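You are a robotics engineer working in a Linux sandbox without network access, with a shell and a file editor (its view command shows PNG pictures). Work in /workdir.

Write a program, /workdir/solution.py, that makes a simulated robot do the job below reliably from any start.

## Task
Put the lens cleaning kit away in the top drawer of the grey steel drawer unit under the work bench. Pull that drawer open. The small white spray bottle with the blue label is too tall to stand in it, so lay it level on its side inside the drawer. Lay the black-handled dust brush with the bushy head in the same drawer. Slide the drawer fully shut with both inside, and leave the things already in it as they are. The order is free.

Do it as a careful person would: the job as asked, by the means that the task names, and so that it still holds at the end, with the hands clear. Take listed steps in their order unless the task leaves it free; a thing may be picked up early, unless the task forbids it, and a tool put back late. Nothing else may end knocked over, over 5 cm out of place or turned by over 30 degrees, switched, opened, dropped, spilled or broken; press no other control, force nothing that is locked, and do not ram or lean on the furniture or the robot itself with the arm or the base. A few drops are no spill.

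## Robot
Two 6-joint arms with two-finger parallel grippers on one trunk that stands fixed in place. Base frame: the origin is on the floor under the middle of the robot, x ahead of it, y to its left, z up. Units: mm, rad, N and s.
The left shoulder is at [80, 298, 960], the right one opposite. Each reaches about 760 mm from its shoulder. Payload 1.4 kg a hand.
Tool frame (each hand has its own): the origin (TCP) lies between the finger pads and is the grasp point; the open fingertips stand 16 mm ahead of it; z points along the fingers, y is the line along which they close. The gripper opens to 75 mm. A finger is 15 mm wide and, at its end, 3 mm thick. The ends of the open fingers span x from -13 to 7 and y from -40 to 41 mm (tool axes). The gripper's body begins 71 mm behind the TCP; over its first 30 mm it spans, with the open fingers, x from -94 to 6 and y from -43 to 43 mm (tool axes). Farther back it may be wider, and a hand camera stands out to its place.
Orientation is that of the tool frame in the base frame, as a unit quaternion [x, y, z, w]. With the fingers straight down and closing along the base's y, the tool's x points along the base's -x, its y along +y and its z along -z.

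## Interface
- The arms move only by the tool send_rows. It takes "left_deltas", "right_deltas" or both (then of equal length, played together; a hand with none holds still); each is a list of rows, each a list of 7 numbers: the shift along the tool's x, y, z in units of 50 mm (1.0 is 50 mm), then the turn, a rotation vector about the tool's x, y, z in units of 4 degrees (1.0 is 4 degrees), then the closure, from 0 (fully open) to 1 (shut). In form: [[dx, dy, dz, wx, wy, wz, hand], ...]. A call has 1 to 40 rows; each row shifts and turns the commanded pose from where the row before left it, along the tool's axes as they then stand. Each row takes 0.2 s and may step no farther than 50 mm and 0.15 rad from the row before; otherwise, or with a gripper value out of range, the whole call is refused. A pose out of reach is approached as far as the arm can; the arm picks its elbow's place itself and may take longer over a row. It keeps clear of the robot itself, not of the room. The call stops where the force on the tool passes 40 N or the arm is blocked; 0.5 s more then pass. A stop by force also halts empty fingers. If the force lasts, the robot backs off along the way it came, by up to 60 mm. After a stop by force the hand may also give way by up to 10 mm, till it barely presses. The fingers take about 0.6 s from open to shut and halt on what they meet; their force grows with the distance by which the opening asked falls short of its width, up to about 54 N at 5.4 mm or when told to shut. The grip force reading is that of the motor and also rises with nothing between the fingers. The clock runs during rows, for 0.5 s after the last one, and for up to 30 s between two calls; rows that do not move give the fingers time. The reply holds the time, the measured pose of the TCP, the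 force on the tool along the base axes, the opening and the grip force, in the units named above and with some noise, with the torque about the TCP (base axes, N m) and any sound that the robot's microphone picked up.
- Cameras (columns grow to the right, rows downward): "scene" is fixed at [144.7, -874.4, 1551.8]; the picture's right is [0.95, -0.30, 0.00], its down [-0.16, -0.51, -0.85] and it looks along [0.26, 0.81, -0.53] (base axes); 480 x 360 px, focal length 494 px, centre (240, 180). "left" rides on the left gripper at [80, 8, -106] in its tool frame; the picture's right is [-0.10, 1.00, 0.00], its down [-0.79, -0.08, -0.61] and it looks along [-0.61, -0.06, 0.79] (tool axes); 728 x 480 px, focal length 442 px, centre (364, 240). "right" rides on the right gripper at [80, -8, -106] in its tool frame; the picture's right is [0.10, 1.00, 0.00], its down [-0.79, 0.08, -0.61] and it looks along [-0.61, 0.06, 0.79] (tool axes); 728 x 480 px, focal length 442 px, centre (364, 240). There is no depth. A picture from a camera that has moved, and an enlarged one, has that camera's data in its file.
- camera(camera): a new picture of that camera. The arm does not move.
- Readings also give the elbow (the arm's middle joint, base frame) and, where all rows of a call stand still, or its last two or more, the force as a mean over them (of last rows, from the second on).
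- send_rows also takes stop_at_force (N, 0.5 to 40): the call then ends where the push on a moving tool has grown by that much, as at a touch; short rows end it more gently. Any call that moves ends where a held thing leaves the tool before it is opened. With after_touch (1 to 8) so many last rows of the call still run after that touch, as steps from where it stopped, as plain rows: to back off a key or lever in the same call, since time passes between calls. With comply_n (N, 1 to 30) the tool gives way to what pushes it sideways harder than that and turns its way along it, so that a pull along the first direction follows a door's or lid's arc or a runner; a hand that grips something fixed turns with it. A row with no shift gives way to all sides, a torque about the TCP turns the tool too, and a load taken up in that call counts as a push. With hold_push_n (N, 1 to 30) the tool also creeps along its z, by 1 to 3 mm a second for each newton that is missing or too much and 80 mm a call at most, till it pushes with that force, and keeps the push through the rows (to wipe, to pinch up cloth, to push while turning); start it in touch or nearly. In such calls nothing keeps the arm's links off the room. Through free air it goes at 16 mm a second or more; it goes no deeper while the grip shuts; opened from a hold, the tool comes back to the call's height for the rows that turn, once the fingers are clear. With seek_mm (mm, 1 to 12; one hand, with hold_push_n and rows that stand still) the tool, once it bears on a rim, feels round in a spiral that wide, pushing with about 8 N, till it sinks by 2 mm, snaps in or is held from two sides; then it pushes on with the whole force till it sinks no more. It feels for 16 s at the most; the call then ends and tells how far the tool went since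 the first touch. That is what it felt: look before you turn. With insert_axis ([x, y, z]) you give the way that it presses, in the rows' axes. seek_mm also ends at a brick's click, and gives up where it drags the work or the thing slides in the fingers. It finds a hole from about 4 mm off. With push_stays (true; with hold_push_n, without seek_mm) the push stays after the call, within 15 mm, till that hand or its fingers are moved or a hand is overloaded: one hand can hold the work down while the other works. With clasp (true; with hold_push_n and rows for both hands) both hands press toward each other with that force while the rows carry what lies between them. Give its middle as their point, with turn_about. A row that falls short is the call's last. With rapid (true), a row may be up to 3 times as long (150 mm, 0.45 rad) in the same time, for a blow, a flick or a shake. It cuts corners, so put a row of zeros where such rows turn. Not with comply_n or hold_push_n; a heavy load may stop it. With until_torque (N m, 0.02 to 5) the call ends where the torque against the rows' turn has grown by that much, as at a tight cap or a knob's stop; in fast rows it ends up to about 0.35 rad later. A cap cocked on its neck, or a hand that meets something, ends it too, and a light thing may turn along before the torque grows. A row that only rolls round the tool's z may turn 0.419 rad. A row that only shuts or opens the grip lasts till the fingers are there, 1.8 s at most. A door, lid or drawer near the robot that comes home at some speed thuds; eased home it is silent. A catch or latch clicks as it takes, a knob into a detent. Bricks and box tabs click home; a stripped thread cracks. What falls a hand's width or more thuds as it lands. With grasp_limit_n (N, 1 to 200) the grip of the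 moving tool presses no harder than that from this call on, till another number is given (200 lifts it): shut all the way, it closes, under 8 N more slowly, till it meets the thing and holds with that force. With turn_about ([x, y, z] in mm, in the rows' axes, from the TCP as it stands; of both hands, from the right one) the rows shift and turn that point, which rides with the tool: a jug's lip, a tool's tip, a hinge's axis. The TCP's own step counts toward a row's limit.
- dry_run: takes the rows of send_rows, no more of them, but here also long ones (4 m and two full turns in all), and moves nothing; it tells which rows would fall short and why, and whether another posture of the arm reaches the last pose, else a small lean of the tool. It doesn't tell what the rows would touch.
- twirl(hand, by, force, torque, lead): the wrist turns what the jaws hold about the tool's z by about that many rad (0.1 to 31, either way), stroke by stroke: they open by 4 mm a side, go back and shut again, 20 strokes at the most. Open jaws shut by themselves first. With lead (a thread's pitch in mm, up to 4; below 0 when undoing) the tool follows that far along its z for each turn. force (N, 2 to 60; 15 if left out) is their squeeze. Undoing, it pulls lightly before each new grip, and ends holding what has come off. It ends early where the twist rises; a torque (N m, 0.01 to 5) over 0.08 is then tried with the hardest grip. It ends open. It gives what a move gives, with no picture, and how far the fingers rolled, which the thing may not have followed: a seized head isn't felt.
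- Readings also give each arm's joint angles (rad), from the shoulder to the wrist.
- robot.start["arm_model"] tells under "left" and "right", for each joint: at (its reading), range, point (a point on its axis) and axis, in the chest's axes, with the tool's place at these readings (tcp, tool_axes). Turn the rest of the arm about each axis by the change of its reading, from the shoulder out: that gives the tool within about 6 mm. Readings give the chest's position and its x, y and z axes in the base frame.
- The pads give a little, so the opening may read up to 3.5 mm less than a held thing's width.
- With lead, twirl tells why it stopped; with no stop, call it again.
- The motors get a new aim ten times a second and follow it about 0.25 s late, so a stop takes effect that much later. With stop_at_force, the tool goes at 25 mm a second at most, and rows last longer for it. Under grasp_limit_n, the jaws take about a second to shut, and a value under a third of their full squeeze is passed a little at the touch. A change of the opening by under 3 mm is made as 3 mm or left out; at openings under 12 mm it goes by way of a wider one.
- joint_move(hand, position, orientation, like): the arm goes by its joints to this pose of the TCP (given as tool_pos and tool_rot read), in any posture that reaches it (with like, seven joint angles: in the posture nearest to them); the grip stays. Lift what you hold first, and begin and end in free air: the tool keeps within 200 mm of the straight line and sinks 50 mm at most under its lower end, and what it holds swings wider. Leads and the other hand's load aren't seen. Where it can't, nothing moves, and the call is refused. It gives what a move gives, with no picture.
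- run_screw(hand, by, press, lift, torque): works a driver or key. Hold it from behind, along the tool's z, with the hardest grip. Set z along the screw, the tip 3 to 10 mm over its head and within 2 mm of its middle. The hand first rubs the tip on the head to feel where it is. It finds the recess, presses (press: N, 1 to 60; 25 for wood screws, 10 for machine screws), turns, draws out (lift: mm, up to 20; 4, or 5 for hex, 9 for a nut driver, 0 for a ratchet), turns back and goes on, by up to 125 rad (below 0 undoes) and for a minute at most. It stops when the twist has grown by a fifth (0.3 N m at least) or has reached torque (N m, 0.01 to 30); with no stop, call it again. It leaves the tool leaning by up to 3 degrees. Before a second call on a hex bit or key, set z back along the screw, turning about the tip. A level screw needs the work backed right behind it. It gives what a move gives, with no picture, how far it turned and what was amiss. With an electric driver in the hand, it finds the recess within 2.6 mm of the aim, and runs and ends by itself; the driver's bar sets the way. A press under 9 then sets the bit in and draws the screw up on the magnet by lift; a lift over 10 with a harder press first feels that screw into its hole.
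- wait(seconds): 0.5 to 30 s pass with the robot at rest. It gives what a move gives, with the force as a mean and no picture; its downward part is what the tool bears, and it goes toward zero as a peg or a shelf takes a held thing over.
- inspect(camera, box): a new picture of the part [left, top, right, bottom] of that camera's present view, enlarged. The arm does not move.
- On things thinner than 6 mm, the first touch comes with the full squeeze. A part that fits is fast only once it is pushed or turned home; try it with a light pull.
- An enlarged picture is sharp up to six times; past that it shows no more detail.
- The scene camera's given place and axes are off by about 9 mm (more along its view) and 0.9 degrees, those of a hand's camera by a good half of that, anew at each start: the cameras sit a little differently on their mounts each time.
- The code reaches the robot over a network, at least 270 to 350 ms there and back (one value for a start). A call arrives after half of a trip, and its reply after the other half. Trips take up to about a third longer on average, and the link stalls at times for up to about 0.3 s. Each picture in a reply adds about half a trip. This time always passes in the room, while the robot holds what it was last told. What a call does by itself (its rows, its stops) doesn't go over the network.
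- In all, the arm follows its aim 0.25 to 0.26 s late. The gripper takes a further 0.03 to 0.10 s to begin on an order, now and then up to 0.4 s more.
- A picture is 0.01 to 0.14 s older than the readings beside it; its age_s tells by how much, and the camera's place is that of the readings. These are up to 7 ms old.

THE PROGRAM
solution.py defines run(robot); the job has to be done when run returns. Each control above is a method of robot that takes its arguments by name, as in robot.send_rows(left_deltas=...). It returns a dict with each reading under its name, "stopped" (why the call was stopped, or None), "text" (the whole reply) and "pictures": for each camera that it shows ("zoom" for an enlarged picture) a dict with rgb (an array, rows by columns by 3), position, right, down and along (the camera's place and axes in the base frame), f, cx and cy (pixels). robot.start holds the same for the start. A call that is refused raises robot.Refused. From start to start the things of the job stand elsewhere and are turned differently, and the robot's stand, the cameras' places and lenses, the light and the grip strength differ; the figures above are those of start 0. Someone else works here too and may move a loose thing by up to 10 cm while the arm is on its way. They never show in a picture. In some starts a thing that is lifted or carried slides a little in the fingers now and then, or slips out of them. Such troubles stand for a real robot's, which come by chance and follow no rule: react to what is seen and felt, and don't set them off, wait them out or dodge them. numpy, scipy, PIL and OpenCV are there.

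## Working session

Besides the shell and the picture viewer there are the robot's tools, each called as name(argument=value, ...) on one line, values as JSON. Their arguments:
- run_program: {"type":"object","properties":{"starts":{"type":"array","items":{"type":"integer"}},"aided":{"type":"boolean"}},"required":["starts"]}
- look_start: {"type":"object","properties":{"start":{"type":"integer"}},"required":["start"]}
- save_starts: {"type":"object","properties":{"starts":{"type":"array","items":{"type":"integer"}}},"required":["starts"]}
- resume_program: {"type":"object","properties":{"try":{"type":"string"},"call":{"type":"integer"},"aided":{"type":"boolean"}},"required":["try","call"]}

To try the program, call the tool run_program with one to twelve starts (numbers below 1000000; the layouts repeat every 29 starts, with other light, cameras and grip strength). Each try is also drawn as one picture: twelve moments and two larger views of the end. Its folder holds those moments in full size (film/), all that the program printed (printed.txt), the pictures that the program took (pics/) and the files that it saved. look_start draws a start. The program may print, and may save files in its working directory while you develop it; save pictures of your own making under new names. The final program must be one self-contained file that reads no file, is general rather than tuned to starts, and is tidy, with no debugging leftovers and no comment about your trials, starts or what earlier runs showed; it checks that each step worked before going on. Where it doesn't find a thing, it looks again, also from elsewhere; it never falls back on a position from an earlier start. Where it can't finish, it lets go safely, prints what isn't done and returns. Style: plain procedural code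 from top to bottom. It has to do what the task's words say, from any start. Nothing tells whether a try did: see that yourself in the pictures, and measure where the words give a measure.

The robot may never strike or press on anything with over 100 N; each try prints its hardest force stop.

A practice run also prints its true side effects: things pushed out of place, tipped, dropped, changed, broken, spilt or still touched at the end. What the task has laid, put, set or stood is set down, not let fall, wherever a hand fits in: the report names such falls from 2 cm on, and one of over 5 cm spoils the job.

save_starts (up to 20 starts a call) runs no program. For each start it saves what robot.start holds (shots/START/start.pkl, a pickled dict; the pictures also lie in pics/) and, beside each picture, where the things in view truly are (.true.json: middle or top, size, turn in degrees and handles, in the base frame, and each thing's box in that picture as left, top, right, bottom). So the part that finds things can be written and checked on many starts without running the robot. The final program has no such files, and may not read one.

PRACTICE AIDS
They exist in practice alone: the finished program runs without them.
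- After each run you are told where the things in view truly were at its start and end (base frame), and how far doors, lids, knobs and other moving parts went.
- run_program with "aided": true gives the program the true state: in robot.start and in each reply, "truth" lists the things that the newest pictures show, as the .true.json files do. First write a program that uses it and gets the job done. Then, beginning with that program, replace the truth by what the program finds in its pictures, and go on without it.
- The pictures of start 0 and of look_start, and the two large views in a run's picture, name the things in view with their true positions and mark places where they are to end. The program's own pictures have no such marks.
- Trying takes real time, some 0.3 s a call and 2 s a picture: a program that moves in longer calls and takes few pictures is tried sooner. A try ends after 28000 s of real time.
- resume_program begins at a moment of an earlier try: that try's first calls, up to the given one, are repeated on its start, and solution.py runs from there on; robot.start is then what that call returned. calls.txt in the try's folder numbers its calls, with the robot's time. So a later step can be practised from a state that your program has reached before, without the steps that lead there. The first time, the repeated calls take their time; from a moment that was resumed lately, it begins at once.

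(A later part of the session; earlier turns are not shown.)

run_program(starts=[1000,1001,1002,1003,1004,1005,1006,1007,1008,1009,1010,1011])

```text
start 1000: the program ran to its end; ended at 420 s after 205 calls; force stops 0; side effects: none; picture: runs/021_start1000/film.png
truly, at the start (base frame, mm): top drawer middle [646.0, 194.0, 560.0], slid to 0.0 (shut 0.0, open 380.0); lens cleaner spray middle [495.0, 203.0, 801.0], turned -31.0 degrees; dust brush middle [581.0, 82.0, 756.0], turned -66.0 degrees; lens cleaner pump head middle [495.0, 203.0, 875.0], slid to -0.0 (shut 0.0, open 5.0); camera battery middle [646.0, 314.0, 750.0], turned -28.0 degrees; right cupboard door middle [631.0, 515.0, 990.0], turned to 118.0 degrees (shut 0.0, open 128.0); small lens hood middle [749.0, 212.0, 757.0], turned -38.0 degrees; red card case lid middle [714.0, 369.0, 754.0], turned to -0.0 degrees (shut 0.0, open 125.0); red card case middle [714.0, 369.0, 746.0], turned -38.0 degrees
truly, at the end (base frame, mm): top drawer middle [646.0, 194.0, 560.0], slid to -0.0 (shut 0.0, open 380.0); lens cleaner spray middle [620.0, 187.0, 563.0], turned 64.0 degrees; dust brush middle [592.0, 127.0, 559.0], turned -49.0 degrees
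truly, parts that move: top drawer slides from 0 (shut) to 380 (open) mm: 0 at the start, 0 to 276.5 on the way, -0 at the end; lens cleaner pump head slides from 0 (shut) to 5 (open) mm: -0 at the start, -0 to -0 on the way, -0 at the end; right cupboard door turns from 0 (shut) to 128 (open) degrees: 118 at the start, 118 to 118 on the way, 118 at the end; red card case lid turns from 0 (shut) to 125 (open) degrees: -0 at the start, -0 to -0 on the way, -0 at the end; second drawer slides from 0 (shut) to 380 (open) mm: 0 at the start, 0 to 0 on the way, 0 at the end; third drawer slides from 0 (shut) to 380 (open) mm: 0 at the start, 0 to 0 on the way, 0 at the end; camera power dial turns from 0 (shut) to 45 (open) degrees: 0 at the start, 0 to 0 on the way, 0 at the end; shutter button slides from 0 (shut) to 2 (open) mm: -0 at the start, -0 to -0 on the way, -0 at the end

start 1001: the program ran to its end; ended at 414 s after 222 calls; force stops 0; side effects: none; picture: runs/021_start1001/film.png
truly, at the start (base frame, mm): top drawer middle [704.0, -275.0, 560.0], slid to 0.0 (shut 0.0, open 380.0); lens cleaner spray middle [749.0, -98.0, 801.0], turned 146.0 degrees; dust brush middle [533.0, -191.0, 756.0], turned -153.0 degrees; lens cleaner pump head middle [749.0, -98.0, 875.0], slid to -0.0 (shut 0.0, open 5.0)
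truly, at the end (base frame, mm): top drawer middle [704.0, -275.0, 560.0], slid to 0.2 (shut 0.0, open 380.0)
truly, parts that move: top drawer slides from 0 (shut) to 380 (open) mm: 0 at the start, 0 to 314.5 on the way, 0.2 at the end; lens cleaner pump head slides from 0 (shut) to 5 (open) mm: -0 at the start, -0 to -0 on the way, -0 at the end; second drawer slides from 0 (shut) to 380 (open) mm: 0 at the start, 0 to 0 on the way, 0 at the end; third drawer slides from 0 (shut) to 380 (open) mm: 0 at the start, 0 to 0 on the way, 0 at the end; red card case lid turns from 0 (shut) to 125 (open) degrees: -0 at the start, -0 to -0 on the way, -0 at the end; right cupboard door turns from 0 (shut) to 128 (open) degrees: 118 at the start, 118 to 118 on the way, 118 at the end; camera power dial turns from 0 (shut) to 45 (open) degrees: 0 at the start, 0 to 0 on the way, 0 at the end; camera battery door turns from 0 (shut) to 120 (open) degrees: 0 at the start, 0 to 0 on the way, 0 at the end

start 1002: the program ran to its end; ended at 441 s after 209 calls; force stops 0; side effects: none; picture: runs/021_start1002/film.png
truly, at the start (base frame, mm): top drawer middle [394.0, 636.0, 560.0], slid to 0.0 (shut 0.0, open 380.0); lens cleaner spray middle [279.0, 579.0, 801.0], turned -33.0 degrees; dust brush middle [471.0, 484.0, 756.0], turned 85.0 degrees; lens cleaner pump head middle [279.0, 579.0, 875.0], slid to -0.0 (shut 0.0, open 5.0)
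truly, at the end (base frame, mm): top drawer middle [394.0, 636.0, 560.0], slid to -0.0 (shut 0.0, open 380.0); wide-angle lens front cap middle [-352.0, 716.0, 841.0], turned 18.0 degrees; reportage lens front cap middle [-281.0, 804.0, 829.0], turned 6.0 degrees; ultra-wide lens front cap middle [-214.0, 710.0, 799.0], turned -27.0 degrees; ultra-wide lens focus ring middle [-214.0, 710.0, 787.0], turned to 0.0 degrees (shut 0.0, open 120.0); wide-angle lens focus ring middle [-352.0, 716.0, 804.0], turned to 0.0 degrees (shut 0.0, open 120.0); reportage lens focus ring middle [-281.0, 804.0, 799.0], turned to 0.0 degrees (shut 0.0, open 120.0); wide-angle lens middle [-352.0, 716.0, 792.0], turned 18.0 degrees; ultra-wide lens middle [-214.0, 710.0, 771.0], turned -27.0 degrees; reportage lens middle [-281.0, 804.0, 786.0], turned 6.0 degrees; ultra-wide lens aperture ring middle [-214.0, 710.0, 760.0], turned to 0.0 degrees (shut 0.0, open 51.0); rear lens cap middle [-214.0, 710.0, 747.0], turned -27.0 degrees; left cupboard door middle [-463.0, 1011.0, 990.0], turned to 0.0 degrees (shut 0.0, open 125.0); rear lens cap middle [-352.0, 716.0, 747.0], turned 18.0 degrees
truly, parts that move: top drawer slides from 0 (shut) to 380 (open) mm: 0 at the start, 0 to 309.6 on the way, -0 at the end; lens cleaner pump head slides from 0 (shut) to 5 (open) mm: -0 at the start, -0 to -0 on the way, -0 at the end; second drawer slides from 0 (shut) to 380 (open) mm: 0 at the start, 0 to 0 on the way, 0 at the end; wide-angle lens focus ring turns from 0 (shut) to 120 (open) degrees: 0 at the start, 0 to 0 on the way, 0 at the end; left cupboard door turns from 0 (shut) to 125 (open) degrees: 0 at the start, 0 to 0 on the way, 0 at the end; reportage lens focus ring turns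 from 0 (shut) to 120 (open) degrees: 0 at the start, 0 to 0 on the way, 0 at the end; third drawer slides from 0 (shut) to 380 (open) mm: 0 at the start, 0 to 0 on the way, 0 at the end; red card case lid turns from 0 (shut) to 125 (open) degrees: -0 at the start, -0 to -0 on the way, -0 at the end

start 1003: the program ran to its end; ended at 540 s after 254 calls; force stops 0; side effects: none; picture: runs/021_start1003/film.png
truly, at the start (base frame, mm): top drawer middle [745.0, -30.0, 560.0], slid to 0.0 (shut 0.0, open 380.0); lens cleaner spray middle [581.0, 70.0, 801.0], turned 135.0 degrees; dust brush middle [634.0, -287.0, 756.0], turned 132.0 degrees; lens cleaner pump head middle [581.0, 70.0, 875.0], slid to -0.0 (shut 0.0, open 5.0)
truly, at the end (base frame, mm): top drawer middle [745.0, -30.0, 560.0], slid to 0.0 (shut 0.0, open 380.0)
truly, parts that move: top drawer slides from 0 (shut) to 380 (open) mm: 0 at the start, 0 to 311 on the way, 0 at the end; lens cleaner pump head slides from 0 (shut) to 5 (open) mm: -0 at the start, -0 to -0 on the way, -0 at the end; right cupboard door turns from 0 (shut) to 128 (open) degrees: 118 at the start, 118 to 118 on the way, 118 at the end; second drawer slides from 0 (shut) to 380 (open) mm: 0 at the start, 0 to 0 on the way, 0 at the end; third drawer slides from 0 (shut) to 380 (open) mm: 0 at the start, 0 to 0 on the way, 0 at the end; red card case lid turns from 0 (shut) to 125 (open) degrees: -0 at the start, -0 to -0 on the way, -0 at the end; camera power dial turns from 0 (shut) to 45 (open) degrees: 0 at the start, 0 to 0 on the way, 0 at the end; camera battery door turns from 0 (shut) to 120 (open) degrees: 0 at the start, 0 to 0 on the way, 0 at the end

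start 1004: the program ran to its end; ended at 462 s after 222 calls; force stops 0; side effects: none; picture: runs/021_start1004/film.png
truly, at the start (base frame, mm): top drawer middle [719.0, -286.0, 560.0], slid to 0.0 (shut 0.0, open 380.0); lens cleaner spray middle [735.0, -113.0, 801.0], turned -56.0 degrees; dust brush middle [636.0, -239.0, 756.0], turned -140.0 degrees
truly, at the end (base frame, mm): top drawer middle [719.0, -286.0, 560.0], slid to 0.3 (shut 0.0, open 380.0)
truly, parts that move: top drawer slides from 0 (shut) to 380 (open) mm: 0 at the start, 0 to 313 on the way, 0.3 at the end; lens cleaner pump head slides from 0 (shut) to 5 (open) mm: -0 at the start, -0 to -0 on the way, -0 at the end; second drawer slides from 0 (shut) to 380 (open) mm: 0 at the start, 0 to 0 on the way, 0 at the end; third drawer slides from 0 (shut) to 380 (open) mm: 0 at the start, 0 to 0 on the way, 0 at the end; red card case lid turns from 0 (shut) to 125 (open) degrees: -0 at the start, -0 to -0 on the way, -0 at the end; cupboard wing latch turns from 0 (shut) to 90 (open) degrees: 90 at the start, 90 to 90 on the way, 90 at the end; shutter button slides from 0 (shut) to 2 (open) mm: -0 at the start, -0 to -0 on the way, -0 at the end; camera battery door turns from 0 (shut) to 120 (open) degrees: 0 at the start, 0 to 0 on the way, 0 at the end

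start 1005: the program ran to its end; ended at 557 s after 276 calls; force stops 0; side effects: none; picture: runs/021_start1005/film.png
truly, at the start (base frame, mm): top drawer middle [711.0, 279.0, 560.0], slid to 0.0 (shut 0.0, open 380.0); lens cleaner spray middle [579.0, 182.0, 801.0], turned 159.0 degrees; dust brush middle [701.0, 22.0, 756.0], turned 99.0 degrees; ultra-wide lens front cap middle [332.0, 760.0, 799.0], turned -72.0 degrees; ultra-wide lens focus ring middle [332.0, 760.0, 787.0], turned to 0.0 degrees (shut 0.0, open 120.0); ultra-wide lens middle [332.0, 760.0, 771.0], turned -72.0 degrees; ultra-wide lens aperture ring middle [332.0, 760.0, 760.0], turned to 0.0 degrees (shut 0.0, open 51.0); lens cleaner pump head middle [579.0, 182.0, 875.0], slid to -0.0 (shut 0.0, open 5.0); rear lens cap middle [332.0, 760.0, 747.0], turned -72.0 degrees; wide-angle lens front cap middle [239.0, 861.0, 841.0], turned -27.0 degrees; wide-angle lens middle [239.0, 861.0, 792.0], turned -27.0 degrees; reportage lens front cap middle [351.0, 874.0, 829.0], turned -39.0 degrees; cupboard wing latch middle [649.0, 466.0, 1172.0], turned to 90.0 degrees (shut 0.0, open 90.0); reportage lens focus ring middle [351.0, 874.0, 799.0], turned to 0.0 degrees (shut 0.0, open 120.0)
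truly, at the end (base frame, mm): top drawer middle [711.0, 279.0, 560.0], slid to 0.4 (shut 0.0, open 380.0); lens cleaner spray middle [724.0, 238.0, 563.0], turned -116.0 degrees; dust brush middle [663.0, 319.0, 559.0], turned 180.0 degrees; cupboard wing latch middle [649.0, 466.0, 1172.0], turned to 90.0 degrees (shut 0.0, open 90.0)
truly, parts that move: top drawer slides from 0 (shut) to 380 (open) mm: 0 at the start, 0 to 314.2 on the way, 0.4 at the end; ultra-wide lens focus ring turns from 0 (shut) to 120 (open) degrees: 0 at the start, 0 to 0 on the way, 0 at the end; ultra-wide lens aperture ring turns from 0 (shut) to 51 (open) degrees: 0 at the start, 0 to 0 on the way, 0 at the end; lens cleaner pump head slides from 0 (shut) to 5 (open) mm: -0 at the start, -0 to -0 on the way, -0 at the end; cupboard wing latch turns from 0 (shut) to 90 (open) degrees: 90 at the start, 90 to 90 on the way, 90 at the end; reportage lens focus ring turns from 0 (shut) to 120 (open) degrees: 0 at the start, 0 to 0 on the way, 0 at the end; right cupboard door turns from 0 (shut) to 128 (open) degrees: 118 at the start, 118 to 118 on the way, 118 at the end; second drawer slides from 0 (shut) to 380 (open) mm: 0 at the start, 0 to 0 on the way, 0 at the end

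start 1006: the program ran to its end; ended at 456 s after 220 calls; force stops 0; side effects: none; picture: runs/021_start1006/film.png
truly, at the start (base frame, mm): top drawer middle [688.0, 202.0, 560.0], slid to 0.0 (shut 0.0, open 380.0); lens cleaner spray middle [614.0, 196.0, 801.0], turned 110.0 degrees; dust brush middle [621.0, 53.0, 756.0], turned -115.0 degrees; ultra-wide lens middle [241.0, 620.0, 771.0], turned -63.0 degrees; wide-angle lens front cap middle [134.0, 707.0, 841.0], turned -18.0 degrees; right cupboard door middle [617.0, 515.0, 990.0], turned to 118.0 degrees (shut 0.0, open 128.0); cupboard wing latch middle [598.0, 377.0, 1172.0], turned to 90.0 degrees (shut 0.0, open 90.0); macro lens aperture ring middle [581.0, 863.0, 1004.0], turned to 0.0 degrees (shut 0.0, open 60.0); macro lens middle [581.0, 863.0, 1030.0], turned -38.0 degrees; lens cleaner pump head middle [614.0, 196.0, 875.0], slid to -0.0 (shut 0.0, open 5.0); macro lens focus ring middle [581.0, 863.0, 1066.0], turned to 0.0 degrees (shut 0.0, open 120.0); camera battery middle [666.0, 319.0, 750.0], turned -18.0 degrees; macro lens front cap middle [581.0, 863.0, 1073.0], turned -38.0 degrees
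truly, at the end (base frame, mm): top drawer middle [688.0, 202.0, 560.0], slid to 0.1 (shut 0.0, open 380.0); lens cleaner spray middle [675.0, 224.0, 563.0], turned -62.0 degrees; dust brush middle [571.0, 228.0, 559.0], turned 26.0 degrees; cupboard wing latch middle [601.0, 376.0, 1172.0], turned to 90.0 degrees (shut 0.0, open 90.0); right cupboard door middle [618.0, 515.0, 990.0], turned to 118.5 degrees (shut 0.0, open 128.0)
truly, parts that move: top drawer slides from 0 (shut) to 380 (open) mm: 0 at the start, 0 to 312.5 on the way, 0.1 at the end; right cupboard door turns from 0 (shut) to 128 (open) degrees: 118 at the start, 118 to 118.5 on the way, 118.5 at the end; cupboard wing latch turns from 0 (shut) to 90 (open) degrees: 90 at the start, 90 to 90 on the way, 90 at the end; macro lens aperture ring turns from 0 (shut) to 60 (open) degrees: 0 at the start, 0 to 0 on the way, 0 at the end; lens cleaner pump head slides from 0 (shut) to 5 (open) mm: -0 at the start, -0 to -0 on the way, -0 at the end; macro lens focus ring turns from 0 (shut) to 120 (open) degrees: 0 at the start, 0 to 0 on the way, 0 at the end; second drawer slides from 0 (shut) to 380 (open) mm: 0 at the start, 0 to 0 on the way, 0 at the end; third drawer slides from 0 (shut) to 380 (open) mm: 0 at the start, 0 to 0 on the way, 0 at the end

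start 1007: the program ran to its end; ended at 570 s after 294 calls; force stops 0; side effects: none; picture: runs/021_start1007/film.png
truly, at the start (base frame, mm): top drawer middle [706.0, 219.0, 560.0], slid to 0.0 (shut 0.0, open 380.0); lens cleaner spray middle [461.0, 223.0, 801.0], turned 140.0 degrees; dust brush middle [645.0, 86.0, 756.0], turned 118.0 degrees; lens cleaner pump head middle [461.0, 223.0, 875.0], slid to -0.0 (shut 0.0, open 5.0); cupboard wing latch middle [626.0, 399.0, 1172.0], turned to 90.0 degrees (shut 0.0, open 90.0)
truly, at the end (base frame, mm): top drawer middle [706.0, 219.0, 560.0], slid to 0.1 (shut 0.0, open 380.0); lens cleaner spray middle [627.0, 278.0, 563.0], turned -18.0 degrees; dust brush middle [695.0, 166.0, 551.0], turned -106.0 degrees; cupboard wing latch middle [626.0, 399.0, 1172.0], turned to 90.0 degrees (shut 0.0, open 90.0); right cupboard door middle [653.0, 536.0, 990.0], turned to 118.0 degrees (shut 0.0, open 128.0)
truly, parts that move: top drawer slides from 0 (shut) to 380 (open) mm: 0 at the start, 0 to 313.1 on the way, 0.1 at the end; lens cleaner pump head slides from 0 (shut) to 5 (open) mm: -0 at the start, -0 to -0 on the way, -0 at the end; cupboard wing latch turns from 0 (shut) to 90 (open) degrees: 90 at the start, 90 to 90 on the way, 90 at the end; ultra-wide lens focus ring turns from 0 (shut) to 120 (open) degrees: 0 at the start, 0 to 0 on the way, 0 at the end; right cupboard door turns from 0 (shut) to 128 (open) degrees: 118 at the start, 118 to 118 on the way, 118 at the end; reportage lens focus ring turns from 0 (shut) to 120 (open) degrees: 0 at the start, 0 to 0 on the way, 0 at the end; second drawer slides from 0 (shut) to 380 (open) mm: 0 at the start,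 0 to 0 on the way, 0 at the end; third drawer slides from 0 (shut) to 380 (open) mm: 0 at the start, 0 to 0 on the way, 0 at the end
Putting the dust brush away: the dust brush isn't between the fingers.

start 1008: the program ran to its end; ended at 536 s after 262 calls; force stops 0; side effects: none; picture: runs/021_start1008/film.png
truly, at the start (base frame, mm): top drawer middle [230.0, 693.0, 560.0], slid to 0.0 (shut 0.0, open 380.0); lens cleaner spray middle [267.0, 510.0, 801.0], turned -39.0 degrees; dust brush middle [365.0, 621.0, 756.0], turned 1.0 degrees; lens cleaner pump head middle [267.0, 510.0, 875.0], slid to -0.0 (shut 0.0, open 5.0); camera battery middle [111.0, 692.0, 750.0], turned 62.0 degrees; right cupboard door middle [-91.0, 678.0, 990.0], turned to 118.0 degrees (shut 0.0, open 128.0); red card case lid middle [56.0, 761.0, 754.0], turned to -0.0 degrees (shut 0.0, open 125.0); small lens hood middle [213.0, 795.0, 757.0], turned 52.0 degrees; red card case middle [56.0, 761.0, 746.0], turned 52.0 degrees; camera lens cap middle [113.0, 836.0, 772.0], turned 42.0 degrees; pen middle [258.0, 854.0, 745.0], turned 126.0 degrees; compact camera middle [87.0, 870.0, 775.0], turned 42.0 degrees; camera battery door middle [130.0, 927.0, 777.0], turned to 0.0 degrees (shut 0.0, open 120.0)
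truly, at the end (base frame, mm): top drawer middle [230.0, 693.0, 560.0], slid to 0.0 (shut 0.0, open 380.0)
truly, parts that move: top drawer slides from 0 (shut) to 380 (open) mm: 0 at the start, 0 to 314.3 on the way, 0 at the end; lens cleaner pump head slides from 0 (shut) to 5 (open) mm: -0 at the start, -0 to -0 on the way, -0 at the end; right cupboard door turns from 0 (shut) to 128 (open) degrees: 118 at the start, 118 to 118 on the way, 118 at the end; red card case lid turns from 0 (shut) to 125 (open) degrees: -0 at the start, -0 to -0 on the way, -0 at the end; camera battery door turns from 0 (shut) to 120 (open) degrees: 0 at the start, 0 to 0 on the way, 0 at the end; second drawer slides from 0 (shut) to 380 (open) mm: 0 at the start, 0 to 0 on the way, 0 at the end; third drawer slides from 0 (shut) to 380 (open) mm: 0 at the start, 0 to 0 on the way, 0 at the end; camera power dial turns from 0 (shut) to 45 (open) degrees: 0 at the start, 0 to 0 on the way, 0 at the end

start 1009: the program ran to its end; ended at 454 s after 207 calls; force stops 0; side effects: none; picture: runs/021_start1009/film.png
truly, at the start (base frame, mm): top drawer middle [573.0, -344.0, 560.0], slid to 0.0 (shut 0.0, open 380.0); lens cleaner spray middle [669.0, -156.0, 801.0], turned -75.0 degrees; dust brush middle [411.0, -252.0, 756.0], turned 169.0 degrees; gear log book middle [343.0, -502.0, 746.0], turned 180.0 degrees; pen middle [452.0, -455.0, 745.0], turned -92.0 degrees; shutter button middle [533.0, -584.0, 813.0], slid to -0.0 (shut 0.0, open 2.0); camera battery door middle [509.0, -590.0, 777.0], turned to 0.0 degrees (shut 0.0, open 120.0); small lens hood middle [524.0, -435.0, 757.0], turned -166.0 degrees; camera lens cap middle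 [578.0, -529.0, 772.0], turned -176.0 degrees; compact camera middle [578.0, -572.0, 775.0], turned -176.0 degrees; camera power dial middle [618.0, -588.0, 815.0], turned to 0.0 degrees (shut 0.0, open 45.0); desk lamp middle [367.0, -852.0, 968.0], turned 174.0 degrees
truly, at the end (base frame, mm): top drawer middle [573.0, -344.0, 560.0], slid to 0.0 (shut 0.0, open 380.0); desk lamp middle [367.0, -852.0, 968.0], turned 174.0 degrees
truly, parts that move: top drawer slides from 0 (shut) to 380 (open) mm: 0 at the start, 0 to 313 on the way, 0 at the end; shutter button slides from 0 (shut) to 2 (open) mm: -0 at the start, -0 to -0 on the way, -0 at the end; camera battery door turns from 0 (shut) to 120 (open) degrees: 0 at the start, 0 to 0 on the way, 0 at the end; camera power dial turns from 0 (shut) to 45 (open) degrees: 0 at the start, 0 to 0 on the way, 0 at the end; lens cleaner pump head slides from 0 (shut) to 5 (open) mm: -0 at the start, -0 to -0 on the way, -0 at the end; second drawer slides from 0 (shut) to 380 (open) mm: 0 at the start, 0 to 0 on the way, 0 at the end; third drawer slides from 0 (shut) to 380 (open) mm: 0 at the start, 0 to 0 on the way, 0 at the end; red card case lid turns from 0 (shut) to 125 (open) degrees: -0 at the start, -0 to -0 on the way, -0 at the end

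start 1010: the program ran to its end; ended at 452 s after 211 calls; force stops 0; side effects: none; picture: runs/021_start1010/film.png
truly, at the start (base frame, mm): top drawer middle [639.0, 175.0, 560.0], slid to 0.0 (shut 0.0, open 380.0); lens cleaner spray middle [454.0, 201.0, 801.0], turned 98.0 degrees; dust brush middle [619.0, 106.0, 756.0], turned -120.0 degrees; ultra-wide lens front cap middle [213.0, 616.0, 799.0], turned -66.0 degrees; ultra-wide lens focus ring middle [213.0, 616.0, 787.0], turned to 0.0 degrees (shut 0.0, open 120.0); ultra-wide lens middle [213.0, 616.0, 771.0], turned -66.0 degrees; ultra-wide lens aperture ring middle [213.0, 616.0, 760.0], turned to 0.0 degrees (shut 0.0, open 51.0); rear lens cap middle [213.0, 616.0, 747.0], turned -66.0 degrees; reportage lens front cap middle [221.0, 731.0, 829.0], turned -33.0 degrees; right cupboard door middle [583.0, 492.0, 990.0], turned to 118.0 degrees (shut 0.0, open 128.0); reportage lens focus ring middle [221.0, 731.0, 799.0], turned to 0.0 degrees (shut 0.0, open 120.0); reportage lens middle [221.0, 731.0, 786.0], turned -33.0 degrees; wide-angle lens middle [110.0, 708.0, 792.0], turned -21.0 degrees; lens cleaner pump head middle [454.0, 201.0, 875.0], slid to -0.0 (shut 0.0, open 5.0); rear lens cap middle [110.0, 708.0, 747.0], turned -21.0 degrees
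truly, at the end (base frame, mm): top drawer middle [639.0, 175.0, 560.0], slid to 0.0 (shut 0.0, open 380.0); lens cleaner spray middle [611.0, 118.0, 563.0], turned -132.0 degrees; dust brush middle [591.0, 224.0, 559.0], turned -43.0 degrees; right cupboard door middle [583.0, 492.0, 990.0], turned to 118.0 degrees (shut 0.0, open 128.0)
truly, parts that move: top drawer slides from 0 (shut) to 380 (open) mm: 0 at the start, 0 to 315.1 on the way, 0 at the end; ultra-wide lens focus ring turns from 0 (shut) to 120 (open) degrees: 0 at the start, 0 to 0 on the way, 0 at the end; ultra-wide lens aperture ring turns from 0 (shut) to 51 (open) degrees: 0 at the start, 0 to 0 on the way, 0 at the end; right cupboard door turns from 0 (shut) to 128 (open) degrees: 118 at the start, 118 to 118 on the way, 118 at the end; reportage lens focus ring turns from 0 (shut) to 120 (open) degrees: 0 at the start, 0 to 0 on the way, 0 at the end; lens cleaner pump head slides from 0 (shut) to 5 (open) mm: -0 at the start, -0 to -0 on the way, -0 at the end; second drawer slides from 0 (shut) to 380 (open) mm: 0 at the start, 0 to 0 on the way, 0 at the end; third drawer slides from 0 (shut) to 380 (open) mm: 0 at the start, 0 to 0 on the way, 0 at the end

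start 1011: the program ran to its end; ended at 574 s after 269 calls; force stops 0; side effects: none; picture: runs/021_start1011/film.png
truly, at the start (base frame, mm): top drawer middle [748.0, 23.0, 560.0], slid to 0.0 (shut 0.0, open 380.0); lens cleaner spray middle [594.0, 128.0, 801.0], turned 91.0 degrees; dust brush middle [594.0, -79.0, 756.0], turned -127.0 degrees; lens cleaner pump head middle [594.0, 128.0, 875.0], slid to -0.0 (shut 0.0, open 5.0)
truly, at the end (base frame, mm): top drawer middle [748.0, 23.0, 560.0], slid to 0.0 (shut 0.0, open 380.0); lens cleaner spray middle [700.0, 65.0, 563.0], turned 1.0 degrees; dust brush middle [781.0, 58.0, 559.0], turned -90.0 degrees
truly, parts that move: top drawer slides from 0 (shut) to 380 (open) mm: 0 at the start, 0 to 312.8 on the way, 0 at the end; lens cleaner pump head slides from 0 (shut) to 5 (open) mm: -0 at the start, -0 to -0 on the way, -0 at the end; second drawer slides from 0 (shut) to 380 (open) mm: 0 at the start, 0 to 0 on the way, 0 at the end; third drawer slides from 0 (shut) to 380 (open) mm: 0 at the start, 0 to 0 on the way, 0 at the end; red card case lid turns from 0 (shut) to 125 (open) degrees: -0 at the start, -0 to -0 on the way, -0 at the end; camera power dial turns from 0 (shut) to 45 (open) degrees: 0 at the start, 0 to 0 on the way, 0 at the end; right cupboard door turns from 0 (shut) to 128 (open) degrees: 118 at the start, 118 to 118 on the way, 118 at the end; cupboard wing latch turns from 0 (shut) to 90 (open) degrees: 90 at the start, 90 to 90 on the way, 90 at the end
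```

```bash
cd /workdir/runs/021_start1006 && ls . film && head -c 1500 calls.txt; ls pics | grep png | tr '\n' ' '; cat pics/004_left.json | head -c 900; cat > /workdir/dev/sheet.py <<'E'
import glob,sys,cv2,json,numpy as np
# last picture that looks down into the drawer before it is shut
ims=[]
for d in sorted(glob.glob(f'/workdir/runs/{sys.argv[1]}_*')):
    P=sorted(glob.glob(d+'/pics/*.png'));k=len(P)-1
    im=cv2.imread(P[-2]);im=cv2.resize(im,(546,360));cv2.putText(im,d.split('start')[1],(5,25),0,0.9,(0,0,255),2);ims.append(im)
while len(ims)%4: ims.append(ims[0]*0)
cv2.imwrite('/workdir/dev/a.png',np.vstack([np.hstack(ims[i:i+4]) for i in range(0,len(ims),4)]))
E
python3 /workdir/dev/sheet.py 021
```

```text
.:
calls.txt
film
film.png
pics
printed.txt
solution.py

film:
00_0s.png
01_29s.png
02_61s.png
03_85s.png
04_120s.png
05_145s.png
06_185s.png
07_219s.png
08_272s.png
09_324s.png
10_410s.png
11_456s.png
1 3.2 s joint_move
2 11.3 s send_rows
3 11.6 s camera
4 13.3 s joint_move
5 22.8 s send_rows
6 29.0 s send_rows
7 29.3 s camera
8 31.1 s joint_move
9 33.3 s send_rows
10 33.6 s camera
11 35.4 s joint_move
12 45.0 s send_rows
13 47.2 s send_rows
14 47.5 s camera
15 49.5 s joint_move
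16 54.9 s send_rows
17 56.2 s joint_move
18 59.1 s send_rows
19 59.4 s camera
20 61.5 s joint_move
21 68.1 s send_rows
22 68.4 s camera
23 70.4 s joint_move
24 74.8 s send_rows
25 75.2 s camera
26 77.2 s joint_move
27 84.8 s send_rows
28 85.1 s camera
29 86.9 s joint_move
30 92.6 s send_rows
31 94.2 s joint_move
32 103.1 s send_rows
33 104.1 s send_rows
34 105.4 s send_rows
35 106.5 s send_rows
36 107.7 s send_rows
37 108.9 s send_rows
38 110.2 s send_rows
39 111.2 s send_rows
40 112.8 s send_rows
41 120.4 s send_rows
42 121.5 s send_rows
43 122.5 s joint_move
44 124.2 s send_rows
45 125.7 s send_rows
46 127.1 s send_rows
47 128.8 s joint_move
48 137.6 s send_rows
49 140.1 s send_rows
50 140.4 s camera
51 142.3 s joint_move
52 145.1 s send_rows
53 145.4 s camera
54 147.4 s joint_move
55 155.2 s send_rows
56 155.5 s camera
57 156.8 s joint_move
58 158.8 s send_rows
59 160.0 s send_rows
60 161.4 s send_rows
61 162.7 s send_rows
62 164.1 s joint_move
63 172.9 s send_rows
64 174.2 s send_rows
65 174.5 s camera
66 176.5 s joint_move
67 180.9 s send_rows
68 181.2 s camera
69 184.6 s joint_move
70 187.4 s send_rows
71 187.7 s camera
72 190.1 s joint_move
73 192.9 s send_rows
74 193.3 s camera
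75 196.3 s j000_left.png 000_right.png 000_scene.png 004_left.png 010_left.png 013_left.png 019_left.png 025_right.png 030_right.png 034_right.png 038_right.png 066_left.png 070_left.png 074_left.png 085_left.png 088_right.png 092_left.png 095_right.png 101_left.png 106_left.png 153_left.png 158_left.png 162_left.png 214_left.png 254_right.png {"position": [216.5, -32.8, 906.1], "right": [-0.6547, 0.7196, -0.2317], "down": [0.2836, 0.5179, 0.8071], "along": [0.7007, 0.4627, -0.5431], "f": 441.5, "cx": 364.0, "cy": 240.0, "age_s": 0.031}
```

View /workdir/runs/021_start1006/film.png

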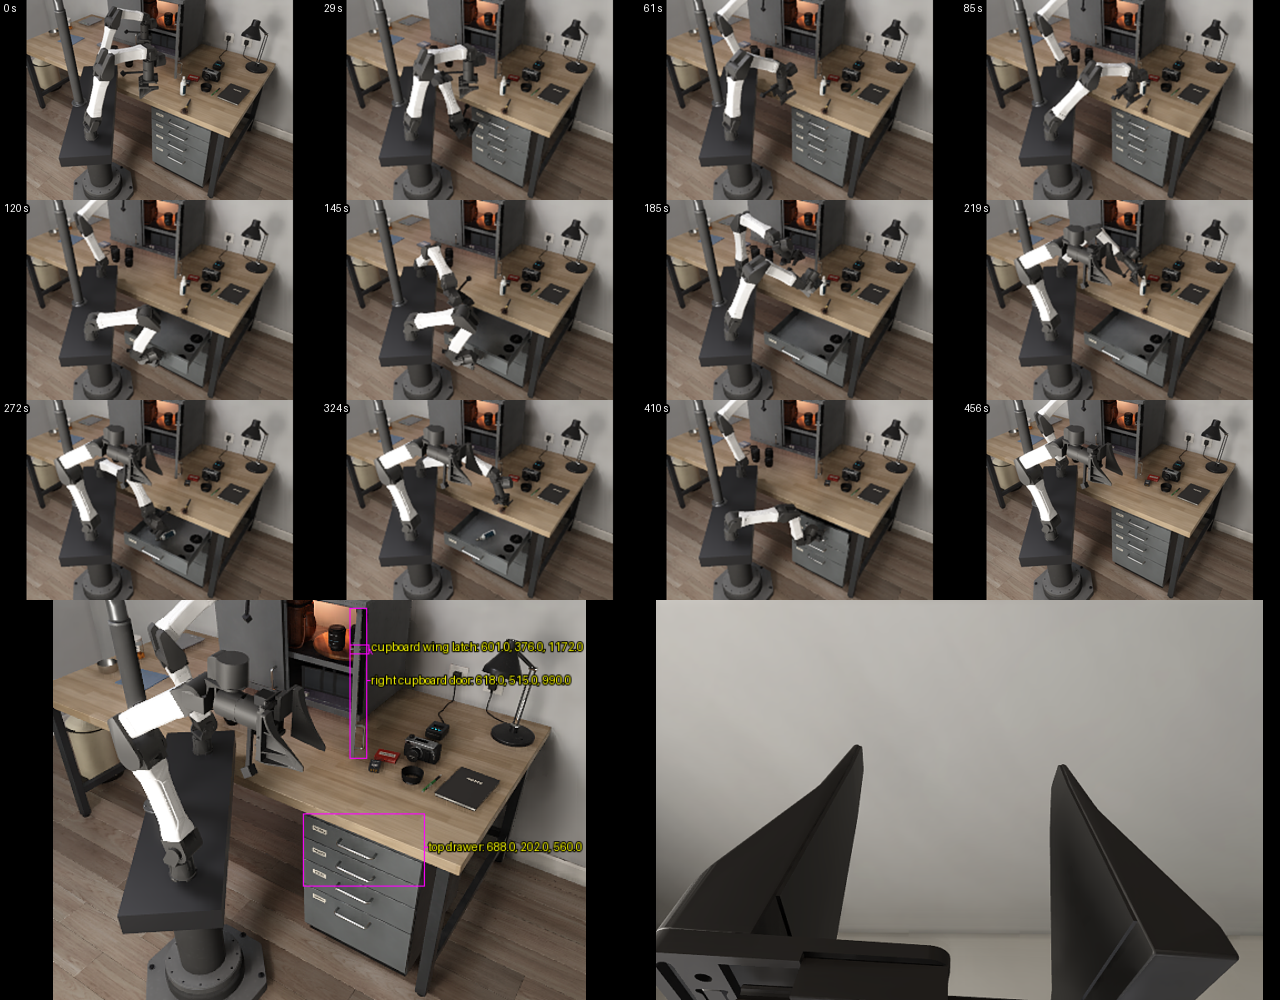

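```bash
cd /workdir && cp solution.py dev/final_v5.py && cat > solution.py <<'E'
def run(robot):
    s = robot.start
    print(s["left_joint angles"], s["left_tool_pos"], s["left_tool_rot"])
E
awk '{d=$2-p;p=$2; if(d>3.2||$4=="camera") printf "%s:%s:%s ", $1,$2,substr($4,1,1)}' runs/021_start1006/calls.txt
```

```text
2:11.3:s 3:11.6:c 5:22.8:s 6:29.0:s 7:29.3:c 10:33.6:c 12:45.0:s 14:47.5:c 16:54.9:s 19:59.4:c 21:68.1:s 22:68.4:c 24:74.8:s 25:75.2:c 27:84.8:s 28:85.1:c 30:92.6:s 32:103.1:s 41:120.4:s 48:137.6:s 50:140.4:c 53:145.4:c 55:155.2:s 56:155.5:c 63:172.9:s 65:174.5:c 67:180.9:s 68:181.2:c 69:184.6:j 71:187.7:c 74:193.3:c 76:202.4:s 79:206.7:c 81:212.2:s 83:213.6:c 91:225.6:s 96:239.6:s 97:243.2:s 125:278.3:c 126:281.9:j 127:290.8:s 128:295.2:s 129:295.6:c 133:302.0:c 153:335.4:s 180:374.9:s 181:375.2:c 183:386.4:s 185:394.5:s 193:409.6:s 216:446.5:s 218:447.8:c 220:455.4:s 
```

resume_program(try="021_start1006", call=65)

```text
start 1006: the program ran to its end; ended at 175 s after 0 calls; force stops 0; side effects: none; picture: runs/022_start1006/film.png
truly, at the start (base frame, mm): top drawer middle [688.0, 202.0, 560.0], slid to 0.0 (shut 0.0, open 380.0); lens cleaner spray middle [614.0, 196.0, 801.0], turned 110.0 degrees; dust brush middle [621.0, 53.0, 756.0], turned -115.0 degrees; ultra-wide lens middle [241.0, 620.0, 771.0], turned -63.0 degrees; wide-angle lens front cap middle [134.0, 707.0, 841.0], turned -18.0 degrees; right cupboard door middle [617.0, 515.0, 990.0], turned to 118.0 degrees (shut 0.0, open 128.0); cupboard wing latch middle [598.0, 377.0, 1172.0], turned to 90.0 degrees (shut 0.0, open 90.0); macro lens aperture ring middle [581.0, 863.0, 1004.0], turned to 0.0 degrees (shut 0.0, open 60.0); macro lens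 middle [581.0, 863.0, 1030.0], turned -38.0 degrees; lens cleaner pump head middle [614.0, 196.0, 875.0], slid to -0.0 (shut 0.0, open 5.0); macro lens focus ring middle [581.0, 863.0, 1066.0], turned to 0.0 degrees (shut 0.0, open 120.0); camera battery middle [666.0, 319.0, 750.0], turned -18.0 degrees; macro lens front cap middle [581.0, 863.0, 1073.0], turned -38.0 degrees
truly, at the end (base frame, mm): top drawer middle [495.0, -44.0, 560.0], slid to 312.5 (shut 0.0, open 380.0); lens cleaner spray middle [614.0, 196.0, 801.0], turned 110.0 degrees; drawers drawer4 top [509.0, -26.0, 544.0], turned -38.0 degrees; dust brush middle [621.0, 53.0, 756.0], turned -115.0 degrees; lens cleaner pump head middle [614.0, 196.0, 875.0], slid to -0.0 (shut 0.0, open 5.0); small spare cap middle [552.0, -213.0, 548.0], turned -38.0 degrees; cupboard wing latch middle [598.0, 377.0, 1172.0], turned to 90.0 degrees (shut 0.0, open 90.0); medium spare cap middle [614.0, -135.0, 548.0], turned 2.0 degrees; right cupboard door middle [617.0, 515.0, 990.0], turned to 118.0 degrees (shut 0.0, open 128.0); camera battery middle [666.0, 319.0, 750.0], turned -18.0 degrees; large spare cap middle [676.0, -56.0, 548.0], turned 42.0 degrees
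truly, parts that move: top drawer slides from 0 (shut) to 380 (open) mm: 0 at the start, 0 to 312.5 on the way, 312.5 at the end; right cupboard door turns from 0 (shut) to 128 (open) degrees: 118 at the start, 118 to 118 on the way, 118 at the end; cupboard wing latch turns from 0 (shut) to 90 (open) degrees: 90 at the start, 90 to 90 on the way, 90 at the end; macro lens aperture ring turns from 0 (shut) to 60 (open) degrees: 0 at the start, 0 to 0 on the way, 0 at the end; lens cleaner pump head slides from 0 (shut) to 5 (open) mm: -0 at the start, -0 to -0 on the way, -0 at the end; macro lens focus ring turns from 0 (shut) to 120 (open) degrees: 0 at the start, 0 to 0 on the way, 0 at the end; second drawer slides from 0 (shut) to 380 (open) mm: 0 at the start, 0 to 0 on the way, 0 at the end; third drawer slides from 0 (shut) to 380 (open) mm: 0 at the start, 0 to 0 on the way, 0 at the end
[0.614, 0.061, 0.0, 1.799, 0.806, 2.114, -1.649] [441.6, 181.4, 1040.4] [0.821, 0.454, 0.339, 0.068]
```

View /workdir/dev/a.png

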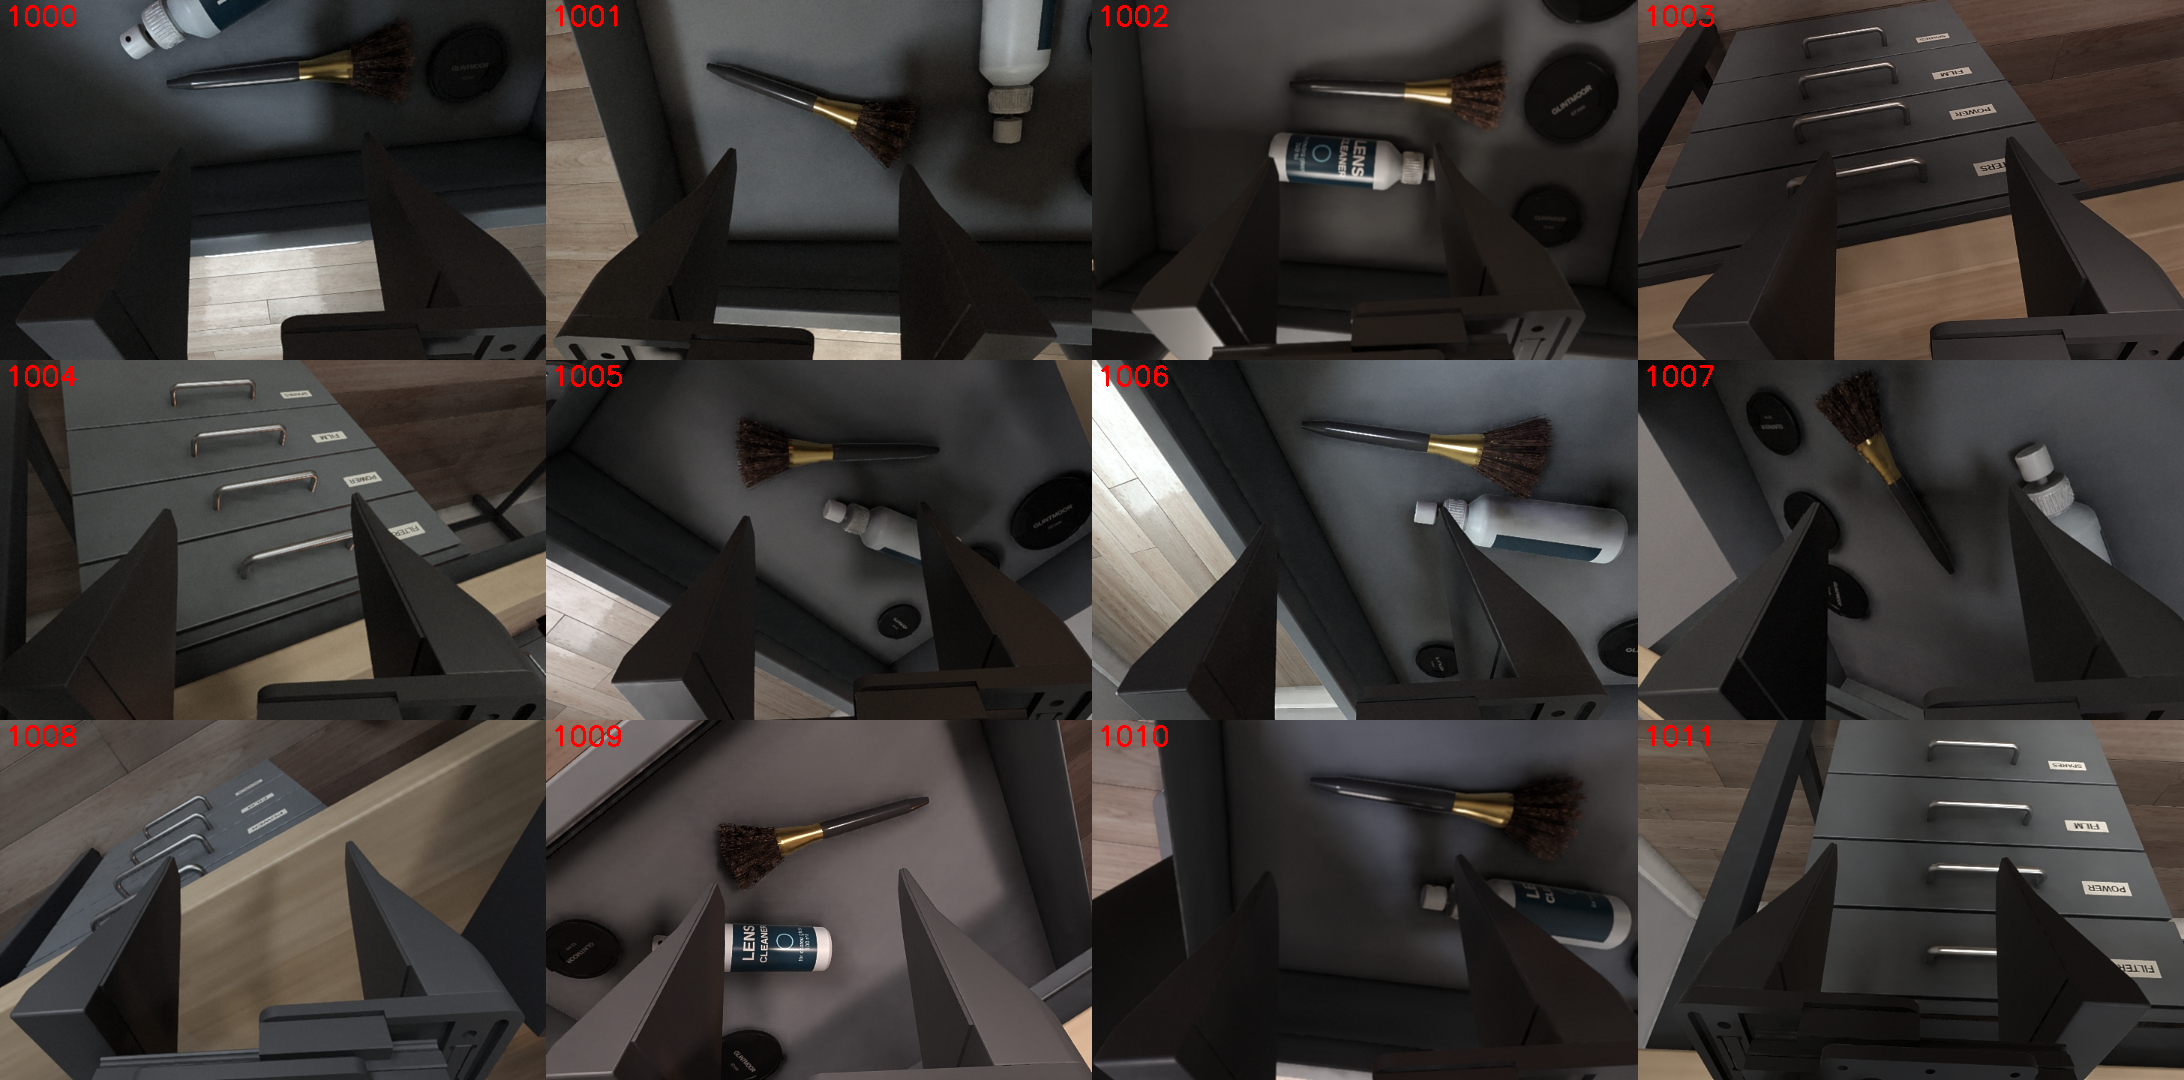

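```bash
cd /workdir && cat solution.py && cat build.sh && ls . src dev && wc -l src/*
```

```text
def run(robot):
    s = robot.start
    print(s["left_joint angles"], s["left_tool_pos"], s["left_tool_rot"])
#!/bin/bash
cd /workdir
if [ "$1" = final ]; then cat src/[a-x]_*.py | grep -vE '^\s+log(_view|_fit)?\(' > solution.py; else cat src/[a-z]_*.py > solution.py; fi
python3 -c "import solution"; wc -l solution.py
.:
build.sh
dev
pics
runs
shots
solution.py
src
start0

dev:
a.png
al0.py
armgeo.py
b.png
c1.py
c2.py
c3.py
c4.py
c5.py
c6.py
cal.pkl
cal_run.py
cl.py
cm.py
core0.py
d1.py
d2.py
d3.py
d4.py
d5.py
d6.py
ds.py
e.py
e1.py
e2.py
e3.py
ed.py
en.sh
ev.pkl
ev.py
f1.py
f2.py
f3.py
f4.py
f5.py
final_v5.py
fr.py
fr2.py
fronts.pkl
full28.pkl
full38.pkl
full5.pkl
g_run_keep.py
hands.py
hands0.png
hands1.png
l1.py
lg.sh
lint.py
m1.py
mk.py
mv.py
mv2.py
o1.py
o2.py
o3.py
r1.py
s2.py
sb.py
scenes0.png
scenes1.png
scenes2.png
sheet.py
sol_012.py
src_v1
src_v2
src_v3
src_v4
src_v5
st.py
summ.py
summ2.py
t1.py
t10.py
t11.py
t2.py
t20.py
t21.py
t3.py
t4.py
t5.py
t6.py
t7.py
t8.py
t9.py
tb.py
util.py
v1.py
vw.py
y_aid_old.py
y_inject.py

src:
a_geometry.py
b_edges.py
c_bench.py
c_things.py
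d_motion.py
e_looking.py
f_steps.py
g_run.py
z_dev.py
  262 src/a_geometry.py
  148 src/b_edges.py
  197 src/c_bench.py
  177 src/c_things.py
  200 src/d_motion.py
  204 src/e_looking.py
  207 src/f_steps.py
  231 src/g_run.py
   76 src/z_dev.py
 1702 total
```

```bash
cd /workdir && ls -d */ ; find . -maxdepth 3 -name "*021*" | head -20
```

```text
dev/
pics/
runs/
shots/
src/
start0/
./runs/021_start1009
./runs/021_start1003
./runs/021_start1008
./runs/021_start1011
./runs/021_start1001
./runs/021_start1005
./runs/021_start1007
./runs/021_start1004
./runs/021_start1010
./runs/021_start1006
./runs/021_start1000
./runs/021_start1002
```

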